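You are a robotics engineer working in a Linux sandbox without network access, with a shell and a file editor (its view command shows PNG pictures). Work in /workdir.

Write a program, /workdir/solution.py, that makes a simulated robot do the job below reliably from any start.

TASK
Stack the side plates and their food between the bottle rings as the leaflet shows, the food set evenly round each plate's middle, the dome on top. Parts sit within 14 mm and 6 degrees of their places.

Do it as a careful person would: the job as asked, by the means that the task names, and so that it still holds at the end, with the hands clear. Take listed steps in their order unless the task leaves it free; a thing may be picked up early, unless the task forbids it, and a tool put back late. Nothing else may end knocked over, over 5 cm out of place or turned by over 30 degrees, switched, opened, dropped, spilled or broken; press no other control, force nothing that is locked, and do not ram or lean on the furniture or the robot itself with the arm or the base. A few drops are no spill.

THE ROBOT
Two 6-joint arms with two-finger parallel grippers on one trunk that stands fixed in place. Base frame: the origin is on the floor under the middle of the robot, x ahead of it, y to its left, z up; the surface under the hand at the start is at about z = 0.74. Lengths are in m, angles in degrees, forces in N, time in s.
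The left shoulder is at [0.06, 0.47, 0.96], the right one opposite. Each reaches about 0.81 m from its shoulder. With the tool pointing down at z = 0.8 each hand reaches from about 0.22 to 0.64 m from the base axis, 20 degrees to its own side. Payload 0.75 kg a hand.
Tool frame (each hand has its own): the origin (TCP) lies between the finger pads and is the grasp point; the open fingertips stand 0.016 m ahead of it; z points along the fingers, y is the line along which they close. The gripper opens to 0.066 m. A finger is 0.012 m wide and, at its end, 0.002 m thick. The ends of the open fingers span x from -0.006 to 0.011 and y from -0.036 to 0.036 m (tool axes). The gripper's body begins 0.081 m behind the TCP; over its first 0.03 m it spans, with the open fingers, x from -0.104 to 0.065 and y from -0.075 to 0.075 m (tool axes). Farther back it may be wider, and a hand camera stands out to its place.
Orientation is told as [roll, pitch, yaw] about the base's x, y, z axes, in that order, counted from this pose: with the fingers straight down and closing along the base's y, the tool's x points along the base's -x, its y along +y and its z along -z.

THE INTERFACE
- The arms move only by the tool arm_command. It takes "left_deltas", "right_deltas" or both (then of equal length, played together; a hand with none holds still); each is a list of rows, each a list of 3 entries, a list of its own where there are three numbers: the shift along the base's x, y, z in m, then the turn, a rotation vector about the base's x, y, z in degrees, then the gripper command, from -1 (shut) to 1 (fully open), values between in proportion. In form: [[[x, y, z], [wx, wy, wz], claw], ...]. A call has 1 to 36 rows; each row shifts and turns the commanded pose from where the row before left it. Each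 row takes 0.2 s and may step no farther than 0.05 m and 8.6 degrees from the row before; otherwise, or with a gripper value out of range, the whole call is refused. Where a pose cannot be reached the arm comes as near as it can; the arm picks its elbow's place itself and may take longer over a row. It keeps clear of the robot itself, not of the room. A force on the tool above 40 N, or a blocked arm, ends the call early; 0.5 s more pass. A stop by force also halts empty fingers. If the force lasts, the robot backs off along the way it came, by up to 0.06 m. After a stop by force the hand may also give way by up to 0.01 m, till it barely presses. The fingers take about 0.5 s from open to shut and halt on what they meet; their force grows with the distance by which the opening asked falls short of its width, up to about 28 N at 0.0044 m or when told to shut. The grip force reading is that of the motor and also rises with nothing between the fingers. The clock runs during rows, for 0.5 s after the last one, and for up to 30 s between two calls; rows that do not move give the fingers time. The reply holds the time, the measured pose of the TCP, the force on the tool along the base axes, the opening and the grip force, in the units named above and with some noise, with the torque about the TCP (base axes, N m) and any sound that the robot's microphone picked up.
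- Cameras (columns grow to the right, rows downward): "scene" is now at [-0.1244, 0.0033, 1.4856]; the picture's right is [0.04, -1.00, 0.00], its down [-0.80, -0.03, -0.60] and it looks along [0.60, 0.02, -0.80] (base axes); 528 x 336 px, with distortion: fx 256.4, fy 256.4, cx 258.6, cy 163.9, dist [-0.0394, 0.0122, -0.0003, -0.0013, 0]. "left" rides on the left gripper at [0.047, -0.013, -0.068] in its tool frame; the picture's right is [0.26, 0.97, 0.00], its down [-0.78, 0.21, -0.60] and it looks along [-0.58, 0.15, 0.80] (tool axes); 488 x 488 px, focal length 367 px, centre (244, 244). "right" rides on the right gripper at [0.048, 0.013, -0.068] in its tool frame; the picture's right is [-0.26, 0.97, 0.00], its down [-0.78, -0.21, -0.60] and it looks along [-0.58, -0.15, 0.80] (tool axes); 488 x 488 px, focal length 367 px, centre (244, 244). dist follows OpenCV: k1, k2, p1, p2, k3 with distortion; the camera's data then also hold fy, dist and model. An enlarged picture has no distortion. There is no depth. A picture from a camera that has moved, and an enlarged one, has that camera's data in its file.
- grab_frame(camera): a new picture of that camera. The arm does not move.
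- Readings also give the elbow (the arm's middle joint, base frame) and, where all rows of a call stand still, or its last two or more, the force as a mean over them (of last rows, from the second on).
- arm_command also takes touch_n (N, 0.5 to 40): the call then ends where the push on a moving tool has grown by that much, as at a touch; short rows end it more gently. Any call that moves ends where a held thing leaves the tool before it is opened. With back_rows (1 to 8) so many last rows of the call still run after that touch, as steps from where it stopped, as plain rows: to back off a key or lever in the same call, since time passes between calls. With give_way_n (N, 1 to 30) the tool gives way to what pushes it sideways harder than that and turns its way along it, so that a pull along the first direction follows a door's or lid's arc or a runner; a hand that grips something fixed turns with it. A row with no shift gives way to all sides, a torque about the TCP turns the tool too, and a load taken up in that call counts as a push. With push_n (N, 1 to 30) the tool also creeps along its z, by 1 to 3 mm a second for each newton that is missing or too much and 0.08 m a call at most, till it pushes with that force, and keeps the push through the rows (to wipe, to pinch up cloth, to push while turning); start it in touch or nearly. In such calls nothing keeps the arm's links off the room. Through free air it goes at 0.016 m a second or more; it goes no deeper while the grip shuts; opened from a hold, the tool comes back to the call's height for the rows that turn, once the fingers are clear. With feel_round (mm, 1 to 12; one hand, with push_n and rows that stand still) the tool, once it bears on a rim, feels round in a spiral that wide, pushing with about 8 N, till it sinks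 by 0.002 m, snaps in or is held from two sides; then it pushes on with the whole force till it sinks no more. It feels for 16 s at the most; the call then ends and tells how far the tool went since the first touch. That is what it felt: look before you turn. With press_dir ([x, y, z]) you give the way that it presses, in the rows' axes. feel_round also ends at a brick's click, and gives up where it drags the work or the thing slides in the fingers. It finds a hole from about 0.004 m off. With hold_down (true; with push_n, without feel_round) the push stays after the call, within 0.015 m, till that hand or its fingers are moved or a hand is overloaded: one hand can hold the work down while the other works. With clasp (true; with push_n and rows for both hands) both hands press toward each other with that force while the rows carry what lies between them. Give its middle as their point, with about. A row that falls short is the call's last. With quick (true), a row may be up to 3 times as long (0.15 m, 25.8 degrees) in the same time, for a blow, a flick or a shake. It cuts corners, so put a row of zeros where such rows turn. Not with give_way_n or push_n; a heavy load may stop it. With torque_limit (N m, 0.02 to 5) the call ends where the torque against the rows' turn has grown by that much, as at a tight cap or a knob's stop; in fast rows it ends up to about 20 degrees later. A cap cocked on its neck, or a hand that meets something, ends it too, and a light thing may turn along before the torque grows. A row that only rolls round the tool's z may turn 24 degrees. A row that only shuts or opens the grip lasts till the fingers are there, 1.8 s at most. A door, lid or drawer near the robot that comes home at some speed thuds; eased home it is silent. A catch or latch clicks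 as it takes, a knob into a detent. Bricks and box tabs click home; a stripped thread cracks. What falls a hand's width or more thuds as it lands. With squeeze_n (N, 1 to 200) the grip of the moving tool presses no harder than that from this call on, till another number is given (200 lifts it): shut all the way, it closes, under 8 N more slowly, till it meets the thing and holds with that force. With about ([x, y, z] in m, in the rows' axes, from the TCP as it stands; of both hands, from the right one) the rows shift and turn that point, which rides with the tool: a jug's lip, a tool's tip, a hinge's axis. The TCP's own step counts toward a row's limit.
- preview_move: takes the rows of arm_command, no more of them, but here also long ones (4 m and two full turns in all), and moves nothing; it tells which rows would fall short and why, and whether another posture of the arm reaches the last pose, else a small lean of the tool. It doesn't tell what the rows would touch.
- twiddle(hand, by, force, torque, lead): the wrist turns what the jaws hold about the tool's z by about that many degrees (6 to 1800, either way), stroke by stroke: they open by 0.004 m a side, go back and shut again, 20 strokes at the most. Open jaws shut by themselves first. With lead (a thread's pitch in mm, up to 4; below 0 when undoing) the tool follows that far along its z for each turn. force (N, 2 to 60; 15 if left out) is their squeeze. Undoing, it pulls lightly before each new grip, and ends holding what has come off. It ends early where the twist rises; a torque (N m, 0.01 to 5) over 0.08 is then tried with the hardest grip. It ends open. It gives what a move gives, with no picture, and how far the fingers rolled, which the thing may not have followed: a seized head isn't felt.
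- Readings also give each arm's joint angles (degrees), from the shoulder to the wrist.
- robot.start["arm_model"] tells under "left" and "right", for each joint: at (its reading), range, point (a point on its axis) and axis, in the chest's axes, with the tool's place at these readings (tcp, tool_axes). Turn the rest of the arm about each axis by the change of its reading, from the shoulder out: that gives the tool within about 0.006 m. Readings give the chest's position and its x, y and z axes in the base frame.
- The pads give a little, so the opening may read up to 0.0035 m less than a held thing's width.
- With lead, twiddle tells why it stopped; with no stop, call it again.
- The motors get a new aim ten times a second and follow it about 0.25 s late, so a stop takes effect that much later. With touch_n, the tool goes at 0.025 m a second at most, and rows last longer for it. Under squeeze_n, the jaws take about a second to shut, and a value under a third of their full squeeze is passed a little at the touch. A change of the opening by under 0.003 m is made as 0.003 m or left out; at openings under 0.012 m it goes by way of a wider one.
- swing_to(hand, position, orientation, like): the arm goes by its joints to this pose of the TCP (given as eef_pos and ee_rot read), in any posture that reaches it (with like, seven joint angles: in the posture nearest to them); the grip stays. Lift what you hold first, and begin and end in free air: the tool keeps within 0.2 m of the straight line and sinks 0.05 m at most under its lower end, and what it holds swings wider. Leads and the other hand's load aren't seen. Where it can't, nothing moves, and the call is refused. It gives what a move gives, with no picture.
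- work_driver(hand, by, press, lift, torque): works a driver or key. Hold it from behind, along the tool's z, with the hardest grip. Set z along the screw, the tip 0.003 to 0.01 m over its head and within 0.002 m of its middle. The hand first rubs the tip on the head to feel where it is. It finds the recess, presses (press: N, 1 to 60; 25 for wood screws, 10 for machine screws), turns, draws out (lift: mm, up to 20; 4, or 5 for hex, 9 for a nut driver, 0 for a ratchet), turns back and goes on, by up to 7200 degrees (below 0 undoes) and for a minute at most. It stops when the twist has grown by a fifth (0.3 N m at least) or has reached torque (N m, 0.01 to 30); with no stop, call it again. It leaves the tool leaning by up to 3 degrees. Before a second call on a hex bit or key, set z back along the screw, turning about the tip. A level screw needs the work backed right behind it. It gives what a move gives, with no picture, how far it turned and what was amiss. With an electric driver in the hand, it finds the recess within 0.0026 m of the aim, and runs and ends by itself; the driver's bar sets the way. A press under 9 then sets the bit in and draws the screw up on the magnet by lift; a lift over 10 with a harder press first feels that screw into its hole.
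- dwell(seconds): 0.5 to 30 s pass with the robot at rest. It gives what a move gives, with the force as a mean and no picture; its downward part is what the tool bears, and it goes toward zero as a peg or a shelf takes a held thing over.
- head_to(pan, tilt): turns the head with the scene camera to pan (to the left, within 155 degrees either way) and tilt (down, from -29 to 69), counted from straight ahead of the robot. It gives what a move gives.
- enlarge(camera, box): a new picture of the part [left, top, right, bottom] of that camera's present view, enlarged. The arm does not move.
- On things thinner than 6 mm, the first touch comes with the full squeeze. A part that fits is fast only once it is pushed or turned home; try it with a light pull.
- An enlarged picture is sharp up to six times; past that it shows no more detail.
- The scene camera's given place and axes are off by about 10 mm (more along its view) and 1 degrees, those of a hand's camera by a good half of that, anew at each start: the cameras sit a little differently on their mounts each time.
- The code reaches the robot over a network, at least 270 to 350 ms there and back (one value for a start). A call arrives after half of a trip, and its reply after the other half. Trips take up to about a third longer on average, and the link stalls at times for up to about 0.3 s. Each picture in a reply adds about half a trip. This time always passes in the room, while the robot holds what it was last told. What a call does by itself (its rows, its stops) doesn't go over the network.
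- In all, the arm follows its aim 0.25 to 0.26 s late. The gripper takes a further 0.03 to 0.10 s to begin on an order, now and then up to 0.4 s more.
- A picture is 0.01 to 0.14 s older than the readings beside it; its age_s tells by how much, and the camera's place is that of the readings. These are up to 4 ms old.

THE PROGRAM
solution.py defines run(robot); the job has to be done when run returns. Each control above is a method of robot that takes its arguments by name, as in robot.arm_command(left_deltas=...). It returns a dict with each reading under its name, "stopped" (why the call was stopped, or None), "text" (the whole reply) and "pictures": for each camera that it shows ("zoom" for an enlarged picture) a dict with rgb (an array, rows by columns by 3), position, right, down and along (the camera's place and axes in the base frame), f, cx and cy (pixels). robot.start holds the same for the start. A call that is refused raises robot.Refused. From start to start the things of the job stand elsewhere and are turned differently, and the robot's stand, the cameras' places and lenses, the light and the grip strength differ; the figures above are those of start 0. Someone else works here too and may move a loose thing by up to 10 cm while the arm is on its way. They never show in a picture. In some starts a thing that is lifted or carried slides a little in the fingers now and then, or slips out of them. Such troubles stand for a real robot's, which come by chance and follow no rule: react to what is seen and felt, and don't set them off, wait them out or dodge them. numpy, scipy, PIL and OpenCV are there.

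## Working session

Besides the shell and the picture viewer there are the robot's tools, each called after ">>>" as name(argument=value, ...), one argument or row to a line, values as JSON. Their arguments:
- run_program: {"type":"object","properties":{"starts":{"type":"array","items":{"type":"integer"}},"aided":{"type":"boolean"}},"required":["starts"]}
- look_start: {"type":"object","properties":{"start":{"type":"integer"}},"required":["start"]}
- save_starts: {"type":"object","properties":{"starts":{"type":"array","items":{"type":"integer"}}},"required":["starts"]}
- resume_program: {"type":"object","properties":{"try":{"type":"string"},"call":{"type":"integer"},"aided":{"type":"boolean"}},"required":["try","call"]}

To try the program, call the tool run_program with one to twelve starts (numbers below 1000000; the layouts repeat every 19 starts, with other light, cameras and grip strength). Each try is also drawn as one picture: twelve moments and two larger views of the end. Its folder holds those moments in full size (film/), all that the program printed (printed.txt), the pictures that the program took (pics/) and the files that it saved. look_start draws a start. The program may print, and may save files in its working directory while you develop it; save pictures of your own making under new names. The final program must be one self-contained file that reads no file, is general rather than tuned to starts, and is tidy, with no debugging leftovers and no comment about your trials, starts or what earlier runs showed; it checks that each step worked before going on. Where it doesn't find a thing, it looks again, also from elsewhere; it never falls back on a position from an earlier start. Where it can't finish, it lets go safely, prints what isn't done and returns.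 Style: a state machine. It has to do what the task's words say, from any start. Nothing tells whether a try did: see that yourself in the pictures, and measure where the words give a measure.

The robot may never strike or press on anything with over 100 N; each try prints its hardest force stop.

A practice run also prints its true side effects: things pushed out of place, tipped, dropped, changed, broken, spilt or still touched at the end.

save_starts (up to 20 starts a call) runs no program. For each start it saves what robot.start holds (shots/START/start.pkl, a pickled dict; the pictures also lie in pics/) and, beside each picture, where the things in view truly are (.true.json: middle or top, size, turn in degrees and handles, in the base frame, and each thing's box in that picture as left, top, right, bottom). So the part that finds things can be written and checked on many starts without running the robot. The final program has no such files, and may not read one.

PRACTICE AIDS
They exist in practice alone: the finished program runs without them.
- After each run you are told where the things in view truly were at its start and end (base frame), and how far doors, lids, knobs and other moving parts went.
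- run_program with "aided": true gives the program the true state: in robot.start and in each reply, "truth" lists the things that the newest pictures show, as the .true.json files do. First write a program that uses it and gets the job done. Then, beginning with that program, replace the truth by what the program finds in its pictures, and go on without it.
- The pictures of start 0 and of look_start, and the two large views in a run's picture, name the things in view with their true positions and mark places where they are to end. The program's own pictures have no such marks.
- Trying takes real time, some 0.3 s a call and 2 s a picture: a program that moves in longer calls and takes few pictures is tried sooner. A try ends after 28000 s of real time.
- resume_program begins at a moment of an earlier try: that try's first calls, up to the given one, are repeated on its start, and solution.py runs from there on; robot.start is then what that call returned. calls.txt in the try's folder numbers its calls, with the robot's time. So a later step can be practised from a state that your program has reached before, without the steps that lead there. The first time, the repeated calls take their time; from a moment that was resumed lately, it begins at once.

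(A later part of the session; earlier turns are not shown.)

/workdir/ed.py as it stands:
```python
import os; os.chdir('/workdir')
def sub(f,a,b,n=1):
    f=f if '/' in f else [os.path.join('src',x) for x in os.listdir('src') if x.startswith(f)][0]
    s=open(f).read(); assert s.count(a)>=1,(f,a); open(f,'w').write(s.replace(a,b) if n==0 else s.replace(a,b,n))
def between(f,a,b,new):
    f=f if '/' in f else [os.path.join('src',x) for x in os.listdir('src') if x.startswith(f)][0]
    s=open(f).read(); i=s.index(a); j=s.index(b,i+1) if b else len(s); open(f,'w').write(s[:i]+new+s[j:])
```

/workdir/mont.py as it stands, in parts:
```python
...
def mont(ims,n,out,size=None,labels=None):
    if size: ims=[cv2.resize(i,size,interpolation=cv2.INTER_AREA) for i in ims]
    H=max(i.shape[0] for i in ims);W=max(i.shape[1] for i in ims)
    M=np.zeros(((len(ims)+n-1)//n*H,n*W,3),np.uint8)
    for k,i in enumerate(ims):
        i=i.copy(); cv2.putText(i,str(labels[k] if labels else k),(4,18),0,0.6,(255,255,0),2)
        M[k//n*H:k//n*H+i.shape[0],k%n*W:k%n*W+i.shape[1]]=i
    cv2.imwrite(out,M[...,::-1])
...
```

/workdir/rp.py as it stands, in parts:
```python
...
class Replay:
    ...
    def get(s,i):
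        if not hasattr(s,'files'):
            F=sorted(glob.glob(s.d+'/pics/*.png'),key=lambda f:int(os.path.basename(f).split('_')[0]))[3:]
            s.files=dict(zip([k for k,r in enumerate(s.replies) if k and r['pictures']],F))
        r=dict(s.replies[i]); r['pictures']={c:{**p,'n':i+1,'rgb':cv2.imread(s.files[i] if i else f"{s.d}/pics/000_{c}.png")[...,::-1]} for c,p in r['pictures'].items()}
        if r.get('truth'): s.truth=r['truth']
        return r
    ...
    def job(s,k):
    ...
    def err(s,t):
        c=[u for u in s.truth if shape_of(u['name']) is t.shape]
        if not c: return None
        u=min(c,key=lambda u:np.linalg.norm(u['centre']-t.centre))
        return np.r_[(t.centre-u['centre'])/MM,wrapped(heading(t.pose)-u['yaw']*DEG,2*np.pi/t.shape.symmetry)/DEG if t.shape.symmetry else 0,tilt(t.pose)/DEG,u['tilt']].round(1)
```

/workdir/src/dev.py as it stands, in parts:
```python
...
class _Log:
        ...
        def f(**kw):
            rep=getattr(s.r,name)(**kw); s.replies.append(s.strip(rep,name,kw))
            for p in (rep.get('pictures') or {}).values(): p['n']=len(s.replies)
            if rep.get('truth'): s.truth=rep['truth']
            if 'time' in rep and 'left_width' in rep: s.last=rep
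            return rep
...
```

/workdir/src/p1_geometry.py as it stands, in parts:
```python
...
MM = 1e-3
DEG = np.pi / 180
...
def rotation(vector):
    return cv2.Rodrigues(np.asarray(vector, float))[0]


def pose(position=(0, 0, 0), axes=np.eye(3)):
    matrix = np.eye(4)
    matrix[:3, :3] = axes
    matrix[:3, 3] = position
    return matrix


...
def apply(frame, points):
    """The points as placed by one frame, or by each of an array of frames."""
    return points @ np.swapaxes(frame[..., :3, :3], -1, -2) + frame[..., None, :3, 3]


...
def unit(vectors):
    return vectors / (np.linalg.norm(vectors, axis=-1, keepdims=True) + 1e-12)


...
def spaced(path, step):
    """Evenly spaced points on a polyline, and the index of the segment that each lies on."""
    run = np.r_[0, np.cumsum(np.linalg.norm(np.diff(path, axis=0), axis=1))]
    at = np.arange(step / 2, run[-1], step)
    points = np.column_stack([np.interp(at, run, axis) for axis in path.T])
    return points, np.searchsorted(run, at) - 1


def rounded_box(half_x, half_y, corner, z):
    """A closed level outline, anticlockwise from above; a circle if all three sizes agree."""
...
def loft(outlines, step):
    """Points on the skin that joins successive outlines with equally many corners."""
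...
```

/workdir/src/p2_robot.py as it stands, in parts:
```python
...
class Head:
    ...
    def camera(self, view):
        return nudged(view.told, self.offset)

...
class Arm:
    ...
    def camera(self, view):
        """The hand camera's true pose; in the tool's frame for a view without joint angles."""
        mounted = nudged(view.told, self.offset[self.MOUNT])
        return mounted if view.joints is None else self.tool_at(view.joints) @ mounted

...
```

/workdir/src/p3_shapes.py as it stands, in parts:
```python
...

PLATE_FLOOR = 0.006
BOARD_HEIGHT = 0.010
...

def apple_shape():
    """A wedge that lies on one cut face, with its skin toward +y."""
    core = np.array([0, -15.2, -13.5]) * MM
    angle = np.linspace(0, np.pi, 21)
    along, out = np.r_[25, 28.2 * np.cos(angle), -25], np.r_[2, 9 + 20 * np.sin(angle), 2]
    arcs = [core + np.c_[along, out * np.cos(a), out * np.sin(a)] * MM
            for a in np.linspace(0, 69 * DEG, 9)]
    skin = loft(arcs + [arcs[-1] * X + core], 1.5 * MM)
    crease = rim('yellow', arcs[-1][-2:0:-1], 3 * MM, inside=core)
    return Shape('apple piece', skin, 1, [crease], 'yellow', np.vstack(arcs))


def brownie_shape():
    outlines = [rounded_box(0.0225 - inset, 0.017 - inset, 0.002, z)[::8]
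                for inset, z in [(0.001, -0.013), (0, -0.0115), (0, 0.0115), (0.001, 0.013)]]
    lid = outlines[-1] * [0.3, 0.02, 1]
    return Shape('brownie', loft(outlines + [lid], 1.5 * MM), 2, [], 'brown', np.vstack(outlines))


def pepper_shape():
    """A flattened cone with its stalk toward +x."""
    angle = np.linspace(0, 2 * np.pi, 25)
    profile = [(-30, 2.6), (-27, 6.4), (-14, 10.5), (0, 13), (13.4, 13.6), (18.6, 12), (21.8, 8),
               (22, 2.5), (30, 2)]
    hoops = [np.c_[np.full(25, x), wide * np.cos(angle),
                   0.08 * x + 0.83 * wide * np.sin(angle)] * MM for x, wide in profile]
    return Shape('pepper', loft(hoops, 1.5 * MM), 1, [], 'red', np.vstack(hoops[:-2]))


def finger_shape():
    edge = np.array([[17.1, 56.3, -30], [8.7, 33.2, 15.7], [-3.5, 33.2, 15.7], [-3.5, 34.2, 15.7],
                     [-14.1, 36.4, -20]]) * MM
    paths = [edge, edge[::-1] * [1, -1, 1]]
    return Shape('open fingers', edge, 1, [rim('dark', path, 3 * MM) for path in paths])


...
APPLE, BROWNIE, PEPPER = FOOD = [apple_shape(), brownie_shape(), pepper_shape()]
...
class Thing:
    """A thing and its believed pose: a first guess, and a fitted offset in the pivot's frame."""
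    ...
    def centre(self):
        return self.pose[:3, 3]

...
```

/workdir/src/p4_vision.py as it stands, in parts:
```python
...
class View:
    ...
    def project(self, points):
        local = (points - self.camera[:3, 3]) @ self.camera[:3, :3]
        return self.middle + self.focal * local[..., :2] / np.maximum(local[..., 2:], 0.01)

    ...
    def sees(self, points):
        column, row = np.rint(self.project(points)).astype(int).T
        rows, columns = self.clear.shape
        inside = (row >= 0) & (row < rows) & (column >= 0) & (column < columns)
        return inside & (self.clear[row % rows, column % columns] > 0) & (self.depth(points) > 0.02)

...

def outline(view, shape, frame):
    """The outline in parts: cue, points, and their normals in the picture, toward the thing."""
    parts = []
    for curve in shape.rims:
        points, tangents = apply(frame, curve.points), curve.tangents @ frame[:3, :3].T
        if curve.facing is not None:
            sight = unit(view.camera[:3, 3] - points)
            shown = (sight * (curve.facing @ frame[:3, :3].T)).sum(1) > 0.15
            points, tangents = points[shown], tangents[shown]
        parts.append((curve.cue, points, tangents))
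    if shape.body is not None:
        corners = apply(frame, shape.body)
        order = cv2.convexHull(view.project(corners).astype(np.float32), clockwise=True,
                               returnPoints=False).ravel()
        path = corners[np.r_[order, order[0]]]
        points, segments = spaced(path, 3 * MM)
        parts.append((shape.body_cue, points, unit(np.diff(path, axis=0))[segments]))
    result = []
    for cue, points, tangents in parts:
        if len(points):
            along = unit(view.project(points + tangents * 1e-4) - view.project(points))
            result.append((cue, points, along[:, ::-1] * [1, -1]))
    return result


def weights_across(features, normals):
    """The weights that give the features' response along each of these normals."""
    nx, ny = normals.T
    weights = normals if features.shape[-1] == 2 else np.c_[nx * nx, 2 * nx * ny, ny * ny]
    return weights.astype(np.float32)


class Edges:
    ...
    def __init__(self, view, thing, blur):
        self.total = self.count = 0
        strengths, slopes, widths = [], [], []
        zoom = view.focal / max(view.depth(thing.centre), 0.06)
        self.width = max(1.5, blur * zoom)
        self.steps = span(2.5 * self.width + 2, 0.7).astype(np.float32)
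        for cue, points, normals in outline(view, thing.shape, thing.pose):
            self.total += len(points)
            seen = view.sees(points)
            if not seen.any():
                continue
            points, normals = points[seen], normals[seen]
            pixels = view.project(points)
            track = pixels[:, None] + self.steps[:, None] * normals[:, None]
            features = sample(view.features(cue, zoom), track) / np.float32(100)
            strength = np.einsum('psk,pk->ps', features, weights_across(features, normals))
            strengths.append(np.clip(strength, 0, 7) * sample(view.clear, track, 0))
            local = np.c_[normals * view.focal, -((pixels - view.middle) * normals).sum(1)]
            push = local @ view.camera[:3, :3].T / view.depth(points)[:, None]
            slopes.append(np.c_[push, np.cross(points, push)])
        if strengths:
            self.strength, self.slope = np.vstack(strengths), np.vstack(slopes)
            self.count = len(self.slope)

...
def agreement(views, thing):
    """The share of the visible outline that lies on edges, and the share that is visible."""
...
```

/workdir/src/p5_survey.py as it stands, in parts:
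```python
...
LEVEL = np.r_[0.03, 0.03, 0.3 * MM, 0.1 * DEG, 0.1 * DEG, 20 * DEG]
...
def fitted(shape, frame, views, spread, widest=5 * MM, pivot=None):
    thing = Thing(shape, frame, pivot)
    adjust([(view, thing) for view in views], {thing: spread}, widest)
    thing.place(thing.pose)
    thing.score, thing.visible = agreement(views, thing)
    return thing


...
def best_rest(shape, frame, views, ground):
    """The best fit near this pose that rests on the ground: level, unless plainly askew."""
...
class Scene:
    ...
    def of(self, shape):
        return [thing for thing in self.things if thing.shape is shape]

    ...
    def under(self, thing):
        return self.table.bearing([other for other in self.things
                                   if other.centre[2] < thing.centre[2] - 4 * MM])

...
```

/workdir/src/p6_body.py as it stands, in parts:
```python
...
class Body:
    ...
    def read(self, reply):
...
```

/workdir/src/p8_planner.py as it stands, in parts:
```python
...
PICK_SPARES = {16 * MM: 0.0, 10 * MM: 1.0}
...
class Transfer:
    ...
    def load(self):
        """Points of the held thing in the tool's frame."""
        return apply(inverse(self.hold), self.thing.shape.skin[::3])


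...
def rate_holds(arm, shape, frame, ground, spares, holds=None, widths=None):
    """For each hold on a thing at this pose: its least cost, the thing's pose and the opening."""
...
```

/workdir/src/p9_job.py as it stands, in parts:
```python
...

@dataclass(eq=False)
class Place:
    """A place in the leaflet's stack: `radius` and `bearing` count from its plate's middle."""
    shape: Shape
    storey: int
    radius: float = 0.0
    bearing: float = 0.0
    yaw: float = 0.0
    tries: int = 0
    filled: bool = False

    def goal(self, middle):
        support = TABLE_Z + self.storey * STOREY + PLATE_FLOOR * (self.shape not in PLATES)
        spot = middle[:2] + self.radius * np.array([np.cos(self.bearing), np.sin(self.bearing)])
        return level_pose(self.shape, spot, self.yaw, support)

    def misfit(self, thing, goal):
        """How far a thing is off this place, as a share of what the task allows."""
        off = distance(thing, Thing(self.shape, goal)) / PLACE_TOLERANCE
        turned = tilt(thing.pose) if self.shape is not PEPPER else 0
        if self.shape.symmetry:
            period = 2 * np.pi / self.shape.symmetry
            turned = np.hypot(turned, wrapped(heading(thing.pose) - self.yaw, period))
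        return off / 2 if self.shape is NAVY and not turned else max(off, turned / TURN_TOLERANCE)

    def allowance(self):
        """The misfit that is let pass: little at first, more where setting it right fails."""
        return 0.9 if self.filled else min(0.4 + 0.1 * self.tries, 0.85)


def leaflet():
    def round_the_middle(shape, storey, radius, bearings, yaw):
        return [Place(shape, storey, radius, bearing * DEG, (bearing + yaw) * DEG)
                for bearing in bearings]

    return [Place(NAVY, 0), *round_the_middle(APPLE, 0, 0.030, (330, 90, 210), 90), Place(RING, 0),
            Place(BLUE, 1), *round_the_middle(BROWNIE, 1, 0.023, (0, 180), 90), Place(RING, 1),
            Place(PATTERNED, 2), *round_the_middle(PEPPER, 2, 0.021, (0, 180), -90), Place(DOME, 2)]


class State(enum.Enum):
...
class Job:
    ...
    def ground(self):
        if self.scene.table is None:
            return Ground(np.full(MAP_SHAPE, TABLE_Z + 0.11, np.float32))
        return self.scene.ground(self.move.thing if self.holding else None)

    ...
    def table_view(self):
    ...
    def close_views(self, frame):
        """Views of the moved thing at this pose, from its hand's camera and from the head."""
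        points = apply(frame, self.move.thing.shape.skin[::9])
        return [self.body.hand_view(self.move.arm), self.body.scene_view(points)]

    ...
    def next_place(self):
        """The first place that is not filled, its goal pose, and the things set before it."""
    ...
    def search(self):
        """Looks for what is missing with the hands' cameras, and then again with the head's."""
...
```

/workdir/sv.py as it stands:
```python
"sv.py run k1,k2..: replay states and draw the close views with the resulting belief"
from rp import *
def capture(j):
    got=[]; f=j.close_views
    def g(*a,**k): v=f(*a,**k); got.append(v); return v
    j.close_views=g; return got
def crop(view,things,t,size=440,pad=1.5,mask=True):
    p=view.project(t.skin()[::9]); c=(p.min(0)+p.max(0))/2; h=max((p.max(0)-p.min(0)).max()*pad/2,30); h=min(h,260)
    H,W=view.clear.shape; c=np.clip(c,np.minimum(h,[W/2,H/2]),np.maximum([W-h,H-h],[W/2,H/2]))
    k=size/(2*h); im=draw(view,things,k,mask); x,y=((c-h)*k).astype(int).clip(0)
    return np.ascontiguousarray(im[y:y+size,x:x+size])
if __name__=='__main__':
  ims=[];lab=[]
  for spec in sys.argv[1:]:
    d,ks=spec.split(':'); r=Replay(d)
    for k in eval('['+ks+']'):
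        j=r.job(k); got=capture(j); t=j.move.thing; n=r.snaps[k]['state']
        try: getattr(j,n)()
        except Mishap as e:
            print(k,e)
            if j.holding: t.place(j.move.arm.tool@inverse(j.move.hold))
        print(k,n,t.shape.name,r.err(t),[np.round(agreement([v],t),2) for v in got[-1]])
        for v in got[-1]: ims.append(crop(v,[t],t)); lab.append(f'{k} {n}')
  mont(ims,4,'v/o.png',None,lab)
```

```bash
cd /workdir && cat > /tmp/q.py <<'EOF'
import sys; sys.path.insert(0,'/workdir')
from sv import *
r=Replay('014_start0'); j=r.job(26); got=[]; f=j.body.hand_view
def g(*a,**k): v=f(*a,**k); got.append(v); return v
j.body.hand_view=g
j.search(); t=j.scene.things[-1]; print(t.pose,t.score,t.visible,len(got))
T=Thing(APPLE,pose([.549,-.479,.7535],rotation(-168*DEG*Z)))
ims=[crop(got[-1],[t],t,pad=4),crop(got[-1],[T],T,pad=4),cv2.resize(got[-1].rgb,(440,440))]
print(agreement(got[-1:],T),fitted(APPLE,T.pose,got[-1:],LEVEL).score)
j=r.job(27); v=j.table_view(); ims+=[crop(v,j.scene.things,T,pad=7)]
mont(ims,4,'v/o.png',None,['found','true','all','scene'])
j=r.job(28)
for t in j.scene.of(APPLE):
  for a in j.body.arms:
    c=rate_holds(a,APPLE,t.pose,j.scene.ground(t),PICK_SPARES)[0]; print(t.centre.round(3),a.name,c.min())
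place,goal,st=j.next_place(); print(place,[ (t.shape.name,t.centre) for t in st])
EOF
python3 /tmp/q.py
```

```text
[[ 0.7089 -0.6231  0.3305  0.3932]
 [ 0.6647  0.4334 -0.6086 -0.0656]
 [ 0.2359  0.6511  0.7214  0.7783]
 [ 0.      0.      0.      1.    ]] 0.4805412192878918 0.8767123287671232 1
(0.0, 0.0) 0.0
[ 0.558 -0.632  0.76 ] left inf
[ 0.558 -0.632  0.76 ] right 0.30895407981447887
[ 0.404 -0.064  0.764] left inf
[ 0.404 -0.064  0.764] right inf
[ 0.388 -0.061  0.779] left inf
[ 0.388 -0.061  0.779] right inf
Place(shape=Shape(name='apple piece', skin=array([[ 0.0253, -0.0125, -0.0135],
       [ 0.0259, -0.0112, -0.0135],
       [ 0.0266, -0.0098, -0.0135],
       ...,
       [-0.0279, -0.0152, -0.0135],
       [-0.027 , -0.0152, -0.0135],
       [-0.0255, -0.0152, -0.0135]], shape=(2995, 3)), symmetry=1, rims=[Rim(cue='yellow', points=array([[-0.028 , -0.0114, -0.0037],
       [-0.0274, -0.0104, -0.001 ],
       [-0.0262, -0.0094,  0.0016],
       [-0.0246, -0.0085,  0.0039],
       [-0.0226, -0.0077,  0.006 ],
       [-0.0203, -0.007 ,  0.0078],
       [-0.0178, -0.0064,  0.0093],
       [-0.0151, -0.006 ,  0.0106],
       [-0.0124, -0.0055,  0.0117],
       [-0.0095, -0.0052,  0.0124],
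       [-0.0066, -0.005 ,  0.013 ],
       [-0.0036, -0.0049,  0.0134],
       [-0.0006, -0.0048,  0.0135],
       [ 0.0024, -0.0049,  0.0134],
       [ 0.0054, -0.005 ,  0.0132],
       [ 0.0083, -0.0051,  0.0127],
       [ 0.0112, -0.0054,  0.012 ],
       [ 0.0141, -0.0058,  0.011 ],
       [ 0.0168, -0.0062,  0.0099],
       [ 0.0194, -0.0068,  0.0084],
       [ 0.0217, -0.0074,  0.0067],
       [ 0.0238, -0.0082,  0.0048],
       [ 0.0257, -0.009 ,  0.0025],
       [ 0.027 , -0.01  ,  0.0001],
       [ 0.0279, -0.011 , -0.0026]]), tangents=array([[ 0.1103,  0.3562,  0.9279],
       [ 0.3206,  0.3394,  0.8843],
       [ 0.5043,  0.3095,  0.8062],
       [ 0.6538,  0.2712,  0.7064],
       [ 0.7693,  0.2289,  0.5964],
       [ 0.7693,  0.2289,  0.5964],
       [ 0.8553,  0.1857,  0.4837],
       [ 0.9171,  0.1428,  0.3721],
       [ 0.9595,  0.101 ,  0.2631],
       [ 0.9595,  0.101 ,  0.2631],
       [ 0.9858,  0.0602,  0.1567],
       [ 0.9984,  0.02  ,  0.052 ],
       [ 0.9984,  0.02  ,  0.052 ],
       [ 0.9984, -0.02  , -0.052 ],
       [ 0.9858, -0.0602, -0.1567],
       [ 0.9858, -0.0602, -0.1567],
       [ 0.9595, -0.101 , -0.2631],
       [ 0.9171, -0.1428, -0.3721],
       [ 0.8553, -0.1857, -0.4837],
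       [ 0.8553, -0.1857, -0.4837],
       [ 0.7693, -0.2289, -0.5964],
       [ 0.6538, -0.2712, -0.7064],
       [ 0.5043, -0.3095, -0.8062],
       [ 0.3206, -0.3394, -0.8843],
       [ 0.1103, -0.3562, -0.9279]]), facing=array([[-0.9366,  0.1256,  0.3272],
       [-0.8983,  0.1574,  0.4101],
       [-0.8516,  0.1878,  0.4893],
       [-0.7969,  0.2165,  0.564 ],
       [-0.7346,  0.2432,  0.6335],
       [-0.665 ,  0.2676,  0.6972],
       [-0.5888,  0.2897,  0.7546],
       [-0.506 ,  0.3091,  0.8052],
       [-0.4171,  0.3257,  0.8485],
       [-0.3231,  0.3391,  0.8835],
       [-0.2249,  0.3492,  0.9097],
       [-0.1236,  0.3556,  0.9264],
       [-0.0204,  0.3583,  0.9334],
       [ 0.083 ,  0.3571,  0.9304],
       [ 0.1852,  0.3522,  0.9174],
       [ 0.2848,  0.3435,  0.8949],
       [ 0.3807,  0.3314,  0.8633],
       [ 0.4716,  0.316 ,  0.8232],
       [ 0.5568,  0.2977,  0.7755],
       [ 0.6358,  0.2766,  0.7206],
       [ 0.7081,  0.2531,  0.6592],
       [ 0.7732,  0.2273,  0.592 ],
       [ 0.8309,  0.1994,  0.5194],
       [ 0.8809,  0.1696,  0.4419],
       [ 0.9226,  0.1382,  0.3601]]))], body_cue='yellow', body=array([[ 0.025 , -0.0132, -0.0135],
       [ 0.0282, -0.0062, -0.0135],
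       [ 0.0279, -0.0031, -0.0135],
       [ 0.0268, -0.    , -0.0135],
       [ 0.0251,  0.0029, -0.0135],
       [ 0.0228,  0.0056, -0.0135],
       [ 0.0199,  0.0079, -0.0135],
       [ 0.0166,  0.01  , -0.0135],
       [ 0.0128,  0.0116, -0.0135],
       [ 0.0087,  0.0128, -0.0135],
       [ 0.0044,  0.0136, -0.0135],
       [ 0.    ,  0.0138, -0.0135],
       [-0.0044,  0.0136, -0.0135],
       [-0.0087,  0.0128, -0.0135],
       [-0.0128,  0.0116, -0.0135],
       [-0.0166,  0.01  , -0.0135],
       [-0.0199,  0.0079, -0.0135],
       [-0.0228,  0.0056, -0.0135],
       [-0.0251,  0.0029, -0.0135],
       [-0.0268, -0.    , -0.0135],
       [-0.0279, -0.0031, -0.0135],
       [-0.0282, -0.0062, -0.0135],
       [-0.025 , -0.0132, -0.0135],
       [ 0.025 , -0.0132, -0.0132],
       [ 0.0282, -0.0063, -0.0122],
       [ 0.0279, -0.0032, -0.0117],
       [ 0.0268, -0.0002, -0.0112],
       [ 0.0251,  0.0027, -0.0108],
       [ 0.0228,  0.0053, -0.0104],
       [ 0.0199,  0.0077, -0.01  ],
       [ 0.0166,  0.0097, -0.0097],
       [ 0.0128,  0.0113, -0.0095],
       [ 0.0087,  0.0125, -0.0093],
       [ 0.0044,  0.0132, -0.0092],
       [ 0.    ,  0.0135, -0.0092],
       [-0.0044,  0.0132, -0.0092],
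       [-0.0087,  0.0125, -0.0093],
       [-0.0128,  0.0113, -0.0095],
       [-0.0166,  0.0097, -0.0097],
       [-0.0199,  0.0077, -0.01  ],
       [-0.0228,  0.0053, -0.0104],
       [-0.0251,  0.0027, -0.0108],
       [-0.0268, -0.0002, -0.0112],
       [-0.0279, -0.0032, -0.0117],
       [-0.0282, -0.0063, -0.0122],
       [-0.025 , -0.0132, -0.0132],
       [ 0.025 , -0.0133, -0.0129],
       [ 0.0282, -0.0066, -0.0108],
       [ 0.0279, -0.0036, -0.0099],
       [ 0.0268, -0.0007, -0.009 ],
       [ 0.0251,  0.0021, -0.0081],
       [ 0.0228,  0.0046, -0.0073],
       [ 0.0199,  0.0069, -0.0066],
       [ 0.0166,  0.0088, -0.006 ],
       [ 0.0128,  0.0104, -0.0055],
       [ 0.0087,  0.0116, -0.0052],
       [ 0.0044,  0.0123, -0.005 ],
       [ 0.    ,  0.0125, -0.0049],
       [-0.0044,  0.0123, -0.005 ],
       [-0.0087,  0.0116, -0.0052],
       [-0.0128,  0.0104, -0.0055],
       [-0.0166,  0.0088, -0.006 ],
       [-0.0199,  0.0069, -0.0066],
       [-0.0228,  0.0046, -0.0073],
       [-0.0251,  0.0021, -0.0081],
       [-0.0268, -0.0007, -0.009 ],
       [-0.0279, -0.0036, -0.0099],
       [-0.0282, -0.0066, -0.0108],
       [-0.025 , -0.0133, -0.0129],
       [ 0.025 , -0.0134, -0.0126],
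       [ 0.0282, -0.0071, -0.0096],
       [ 0.0279, -0.0043, -0.0082],
       [ 0.0268, -0.0015, -0.0069],
       [ 0.0251,  0.0011, -0.0056],
       [ 0.0228,  0.0035, -0.0044],
       [ 0.0199,  0.0056, -0.0034],
       [ 0.0166,  0.0075, -0.0025],
       [ 0.0128,  0.0089, -0.0018],
       [ 0.0087,  0.01  , -0.0013],
       [ 0.0044,  0.0107, -0.001 ],
       [ 0.    ,  0.0109, -0.0008],
       [-0.0044,  0.0107, -0.001 ],
       [-0.0087,  0.01  , -0.0013],
       [-0.0128,  0.0089, -0.0018],
       [-0.0166,  0.0075, -0.0025],
       [-0.0199,  0.0056, -0.0034],
       [-0.0228,  0.0035, -0.0044],
       [-0.0251,  0.0011, -0.0056],
       [-0.0268, -0.0015, -0.0069],
       [-0.0279, -0.0043, -0.0082],
       [-0.0282, -0.0071, -0.0096],
       [-0.025 , -0.0134, -0.0126],
       [ 0.025 , -0.0136, -0.0124],
       [ 0.0282, -0.0078, -0.0084],
       [ 0.0279, -0.0052, -0.0066],
       [ 0.0268, -0.0027, -0.0049],
       [ 0.0251, -0.0003, -0.0033],
       [ 0.0228,  0.0019, -0.0017],
       [ 0.0199,  0.0039, -0.0004],
       [ 0.0166,  0.0056,  0.0008],
       [ 0.0128,  0.0069,  0.0017],
       [ 0.0087,  0.0079,  0.0024],
       [ 0.0044,  0.0085,  0.0028],
       [ 0.    ,  0.0087,  0.0029],
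       [-0.0044,  0.0085,  0.0028],
       [-0.0087,  0.0079,  0.0024],
       [-0.0128,  0.0069,  0.0017],
       [-0.0166,  0.0056,  0.0008],
       [-0.0199,  0.0039, -0.0004],
       [-0.0228,  0.0019, -0.0017],
       [-0.0251, -0.0003, -0.0033],
       [-0.0268, -0.0027, -0.0049],
       [-0.0279, -0.0052, -0.0066],
       [-0.0282, -0.0078, -0.0084],
       [-0.025 , -0.0136, -0.0124],
       [ 0.025 , -0.0137, -0.0121],
       [ 0.0282, -0.0086, -0.0073],
       [ 0.0279, -0.0063, -0.0052],
       [ 0.0268, -0.0041, -0.0031],
       [ 0.0251, -0.002 , -0.0011],
       [ 0.0228, -0.0001,  0.0007],
       [ 0.0199,  0.0017,  0.0023],
       [ 0.0166,  0.0032,  0.0037],
       [ 0.0128,  0.0044,  0.0048],
       [ 0.0087,  0.0053,  0.0057],
       [ 0.0044,  0.0058,  0.0062],
       [ 0.    ,  0.006 ,  0.0063],
       [-0.0044,  0.0058,  0.0062],
       [-0.0087,  0.0053,  0.0057],
       [-0.0128,  0.0044,  0.0048],
       [-0.0166,  0.0032,  0.0037],
       [-0.0199,  0.0017,  0.0023],
       [-0.0228, -0.0001,  0.0007],
       [-0.0251, -0.002 , -0.0011],
       [-0.0268, -0.0041, -0.0031],
       [-0.0279, -0.0063, -0.0052],
       [-0.0282, -0.0086, -0.0073],
       [-0.025 , -0.0137, -0.0121],
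       [ 0.025 , -0.014 , -0.0119],
       [ 0.0282, -0.0096, -0.0064],
       [ 0.0279, -0.0077, -0.004 ],
       [ 0.0268, -0.0058, -0.0016],
       [ 0.0251, -0.004 ,  0.0007],
       [ 0.0228, -0.0024,  0.0028],
       [ 0.0199, -0.0009,  0.0047],
       [ 0.0166,  0.0004,  0.0063],
       [ 0.0128,  0.0014,  0.0076],
       [ 0.0087,  0.0021,  0.0085],
       [ 0.0044,  0.0026,  0.0091],
       [ 0.    ,  0.0028,  0.0093],
       [-0.0044,  0.0026,  0.0091],
       [-0.0087,  0.0021,  0.0085],
       [-0.0128,  0.0014,  0.0076],
       [-0.0166,  0.0004,  0.0063],
       [-0.0199, -0.0009,  0.0047],
       [-0.0228, -0.0024,  0.0028],
       [-0.0251, -0.004 ,  0.0007],
       [-0.0268, -0.0058, -0.0016],
       [-0.0279, -0.0077, -0.004 ],
       [-0.0282, -0.0096, -0.0064],
       [-0.025 , -0.014 , -0.0119],
       [ 0.025 , -0.0142, -0.0118],
       [ 0.0282, -0.0108, -0.0057],
       [ 0.0279, -0.0092, -0.003 ],
       [ 0.0268, -0.0077, -0.0003],
       [ 0.0251, -0.0063,  0.0022],
       [ 0.0228, -0.0049,  0.0045],
       [ 0.0199, -0.0038,  0.0066],
       [ 0.0166, -0.0028,  0.0084],
       [ 0.0128, -0.0019,  0.0098],
       [ 0.0087, -0.0013,  0.0109],
       [ 0.0044, -0.001 ,  0.0115],
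       [ 0.    , -0.0009,  0.0117],
       [-0.0044, -0.001 ,  0.0115],
       [-0.0087, -0.0013,  0.0109],
       [-0.0128, -0.0019,  0.0098],
       [-0.0166, -0.0028,  0.0084],
       [-0.0199, -0.0038,  0.0066],
       [-0.0228, -0.0049,  0.0045],
       [-0.0251, -0.0063,  0.0022],
       [-0.0268, -0.0077, -0.0003],
       [-0.0279, -0.0092, -0.003 ],
       [-0.0282, -0.0108, -0.0057],
       [-0.025 , -0.0142, -0.0118],
       [ 0.025 , -0.0145, -0.0116],
       [ 0.0282, -0.012 , -0.0051],
       [ 0.0279, -0.0109, -0.0022],
       [ 0.0268, -0.0098,  0.0007],
       [ 0.0251, -0.0087,  0.0034],
       [ 0.0228, -0.0078,  0.0059],
       [ 0.0199, -0.0069,  0.0081],
       [ 0.0166, -0.0062,  0.01  ],
       [ 0.0128, -0.0056,  0.0115],
       [ 0.0087, -0.0052,  0.0127],
       [ 0.0044, -0.0049,  0.0133],
       [ 0.    , -0.0048,  0.0136],
       [-0.0044, -0.0049,  0.0133],
       [-0.0087, -0.0052,  0.0127],
       [-0.0128, -0.0056,  0.0115],
       [-0.0166, -0.0062,  0.01  ],
       [-0.0199, -0.0069,  0.0081],
       [-0.0228, -0.0078,  0.0059],
       [-0.0251, -0.0087,  0.0034],
       [-0.0268, -0.0098,  0.0007],
       [-0.0279, -0.0109, -0.0022],
       [-0.0282, -0.012 , -0.0051],
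       [-0.025 , -0.0145, -0.0116]])), storey=0, radius=0.03, bearing=1.5707963267948966, yaw=3.141592653589793, tries=1, filled=False) [('navy plate', array([ 0.5322, -0.6194,  0.7507])), ('apple piece', array([ 0.5579, -0.6324,  0.7603]))]
```

View /workdir/v/o.png

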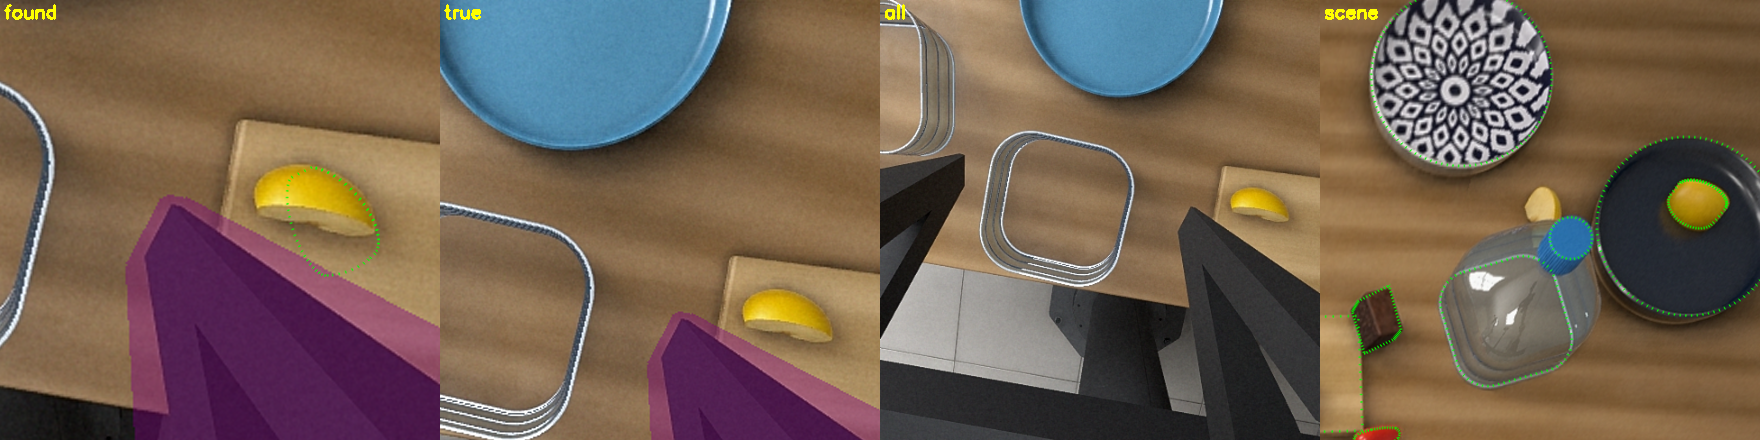

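```bash
cd /workdir && cat > mkcases.py <<'EOF'
"collects close views (approach / check) with truth into cases.pkl: offline bench"
from sv import *
C=[]
for dd in sorted(sum([glob.glob('runs/'+d) for d in sys.argv[1:]],[])):
    if not os.path.exists(dd+'/log.pkl'): continue
    r=Replay(dd)
    for k,n in enumerate(r.snaps[:-1]):
        if n['state'] in('approach','check','lift','carry') and r.snaps[k+1]['state']!='recover':
            m=n['move']; C.append((dd,k,n['state'],n['things'][m['thing']][0]))
pickle.dump(C,open('cases.pkl','wb')); print(len(C))
EOF
python3 mkcases.py '012*' '014*'
cat >> sv.py <<'EOF'
_R={}
def case(c):
    "(replay, job after the state, last close views, thing) of a logged state"
    d,k=c[:2]
    if d not in _R: _R[d]=Replay(d)
    r=_R[d]; j=r.job(k+1); t=j.move.thing
    i=max(i for i in range(r.i) if r.replies[i]['call']=='grab_frame')
    j.body.read(next(q for q in r.replies[:i][::-1] if 'left_width' in q)); r.i=i
    return r,j,j.close_views(t.pose),t
def cases(name,states=('approach','check')):
    return [c for c in pickle.load(open('/workdir/cases.pkl','rb')) if name in c[3] and c[2] in states]
EOF
cat > /tmp/q.py <<'EOF'
import sys; sys.path.insert(0,'/workdir')
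from sv import *
C=cases('apple'); print(len(C)); ims=[]
for c in C[::5][:12]:
    r,j,v,t=case(c); ims+=[crop(w,[t],t,290,1.3,False) for w in v]
mont(ims,6,'v/o.png',None,None)
EOF
python3 /tmp/q.py
```

```text
649
78
```

View /workdir/v/o.png

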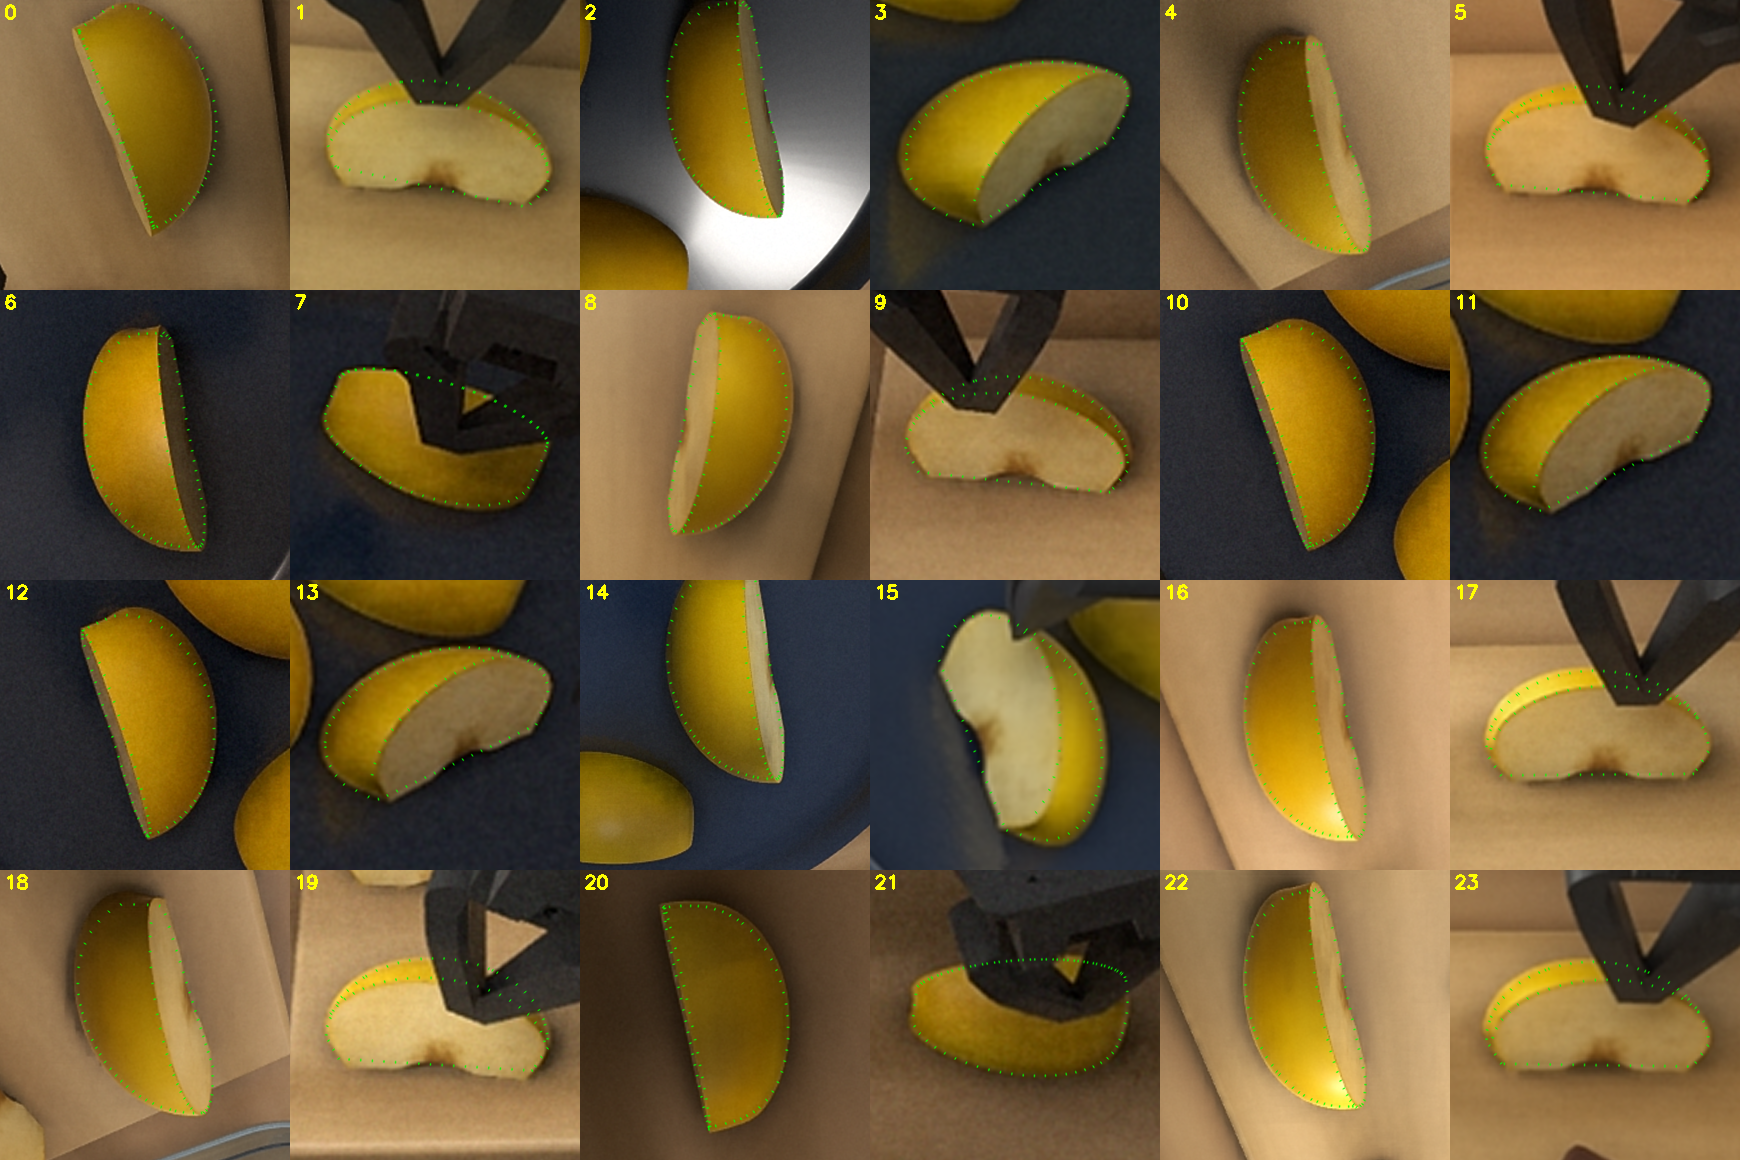

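```bash
cd /workdir && cat > /tmp/e.py <<'EOF'
from ed import *
between('p3','@dataclass\nclass Rim','PLATE_FLOOR =','''@dataclass
class Rim:
    """A curve that shows as an edge, where all the faces with these `normals` are in sight."""
    cue: str
    points: np.ndarray
    tangents: np.ndarray
    normals: list


def rim(cue, path, step=6 * MM, normals=()):
    points, segments = spaced(path, step)
    return Rim(cue, points, unit(np.diff(path, axis=0))[segments],
               [np.broadcast_to(each, path.shape)[segments] for each in normals])


@dataclass
class Hull:
    """A convex body whose silhouette shows as an edge; cut faces lack the `peel`'s normals."""
    cue: str
    points: np.ndarray
    peel: np.ndarray = None


@dataclass(eq=False, repr=False)
class Shape:
    """What is known of a kind of thing, in a frame at its middle with z up when it rests.

    `topples` are the turns to the other ways in which it can lie.
    """
    name: str
    skin: np.ndarray
    symmetry: int
    rims: list = field(default_factory=list)
    hull: Hull = None
    topples: tuple = ()

    def __post_init__(self):
        self.rest = -self.skin[:, 2].min()
        self.radius = np.hypot(self.skin[:, 0], self.skin[:, 1]).max()


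''')
between('p3','def apple_shape','def finger_shape','''def apple_shape():
    """A wedge that lies on one cut face, with its peel toward +y."""
    core, wedge = np.array([0, -15.2, -13.5]) * MM, 69 * DEG
    angle = np.linspace(0, np.pi, 21)
    crease = np.c_[np.r_[25, 28.2 * np.cos(angle), -25], np.r_[2, 9 + 20 * np.sin(angle), 2],
                   np.zeros(23)] * MM
    outward = unit((crease - 9 * MM * Y) * [1, 2, 0])
    turns = [rotation(part * X) for part in np.linspace(0, wedge, 9)]
    arcs, peel = [core + crease @ each.T for each in turns], [outward @ each.T for each in turns]
    skin = loft([arcs[0] * X + core] + arcs + [arcs[-1] * X + core], 1.5 * MM)
    rims = [rim('yellow', arcs[0], 3 * MM, [peel[0], -Z]),
            rim('yellow', arcs[-1][::-1], 3 * MM, [peel[-1][::-1], turns[-1] @ Z])]
    return Shape('apple piece', skin, 1, rims, Hull('yellow', np.vstack(arcs), np.vstack(peel)),
                 (-(np.pi + wedge) / 2 * X,))


def brownie_shape():
    outlines = [rounded_box(0.0225 - inset, 0.017 - inset, 0.002, z)[::8]
                for inset, z in [(0.001, -0.013), (0, -0.0115), (0, 0.0115), (0.001, 0.013)]]
    lids = [outlines[end] * [0.3, 0.02, 1] for end in (0, -1)]
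    return Shape('brownie', loft(lids[:1] + outlines + lids[1:], 1.5 * MM), 2, [],
                 Hull('brown', np.vstack(outlines)), (np.pi / 2 * X, np.pi / 2 * Y))


def pepper_shape():
    """A flattened cone with its stalk toward +x."""
    angle = np.linspace(0, 2 * np.pi, 25)
    profile = [(-30, 2.6), (-27, 6.4), (-14, 10.5), (0, 13), (13.4, 13.6), (18.6, 12), (21.8, 8),
               (22, 2.5), (30, 2)]
    hoops = [np.c_[np.full(25, x), wide * np.cos(angle),
                   0.08 * x + 0.83 * wide * np.sin(angle)] * MM for x, wide in profile]
    return Shape('pepper', loft(hoops, 1.5 * MM), 1, [], Hull('red', np.vstack(hoops[:-2])))


''')
between('p4','def outline(','def weights_across','''def facing(view, points, normals):
    return (unit(view.camera[:3, 3] - points) * normals).sum(1)


def silhouette(view, hull, frame):
    """A convex body's edge as cue, points and tangents, with that of cut faces apart."""
    corners = apply(frame, hull.points)
    order = cv2.convexHull(view.project(corners).astype(np.float32), clockwise=True,
                           returnPoints=False).ravel()
    order = np.r_[order, order[0]]
    points, segments = spaced(corners[order], 3 * MM)
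    sides = np.diff(corners[order], axis=0)[segments]
    if hull.peel is None:
        return [(hull.cue, points, sides)]
    hidden = facing(view, corners[order], hull.peel[order] @ frame[:3, :3].T) < -0.15
    cut = hidden[segments] | hidden[segments + 1] | (np.linalg.norm(sides, axis=1) > 0.02)
    return [(hull.cue, points[~cut], sides[~cut]), ('flesh', points[cut], sides[cut])]


def outline(view, shape, frame):
    """The outline in parts: cue, points, and their normals in the picture, toward the thing."""
    parts = silhouette(view, shape.hull, frame) if shape.hull else []
    for curve in shape.rims:
        points, shown = apply(frame, curve.points), np.ones(len(curve.points), bool)
        for normals in curve.normals:
            shown &= facing(view, points, normals @ frame[:3, :3].T) > 0.1
        parts.append((curve.cue, points[shown], curve.tangents[shown] @ frame[:3, :3].T))
    return [(cue, points, unit(view.project(points + unit(tangents) * 1e-4)
                               - view.project(points))[:, ::-1] * [1, -1])
            for cue, points, tangents in parts if len(points)]


''')
sub('p4',"    'dark':","    'flesh': (lambda r, g, b: 60 * np.log(g + 10) + 60 * (g - b) / (g + b + 20), 2.5),\n    'dark':")
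sub('p4',"strengths, slopes, widths = [], [], []","strengths, slopes = [], []")
EOF
python3 /tmp/e.py; sed -i 's/^if __name__==.__main__.:$/def main():/' sv.py; echo "if __name__=='__main__': main()" >> sv.py
cat > t_ap2.py <<'EOF'
from sv import *
C=cases(sys.argv[1]); R=[]
for c in C[::int(sys.argv[2])]:
    r,j,v,t=case(c); f=best_rest(t.shape,t.pose,v,j.scene.under(t))
    part={}
    for w in v:
        for cue,P,N in outline(w,f.shape,f.pose): part[cue]=part.get(cue,0)+w.sees(P).sum()
    e=r.err(f); R.append(np.r_[f.score,[agreement([w],f)[0] for w in v],e if e is not None else [np.nan]*6])
R=np.array(R); np.set_printoptions(precision=2); print(np.nanpercentile(R,[0,10,50,90,100],axis=0)); print('askew',(R[:,7]>R[:,8]+3).sum(),len(R))
EOF
time python3 t_ap2.py apple 2
```

```text
[[ 0.67  0.66  0.62 -1.9  -4.6  -2.6  -1.7   0.    0.  ]
 [ 0.72  0.71  0.68 -1.62 -2.44 -1.72 -1.2   0.    0.  ]
 [ 0.76  0.79  0.73  1.4   0.1  -0.5  -0.5   0.    0.  ]
 [ 0.88  0.88  0.87  6.    3.3   0.4   0.3   0.    0.  ]
 [ 0.93  0.91  0.9  15.8   6.2   0.9   0.8   0.    0.  ]]
askew 0 39
real	0m9.760s
user	0m9.319s
sys	0m0.395s
```

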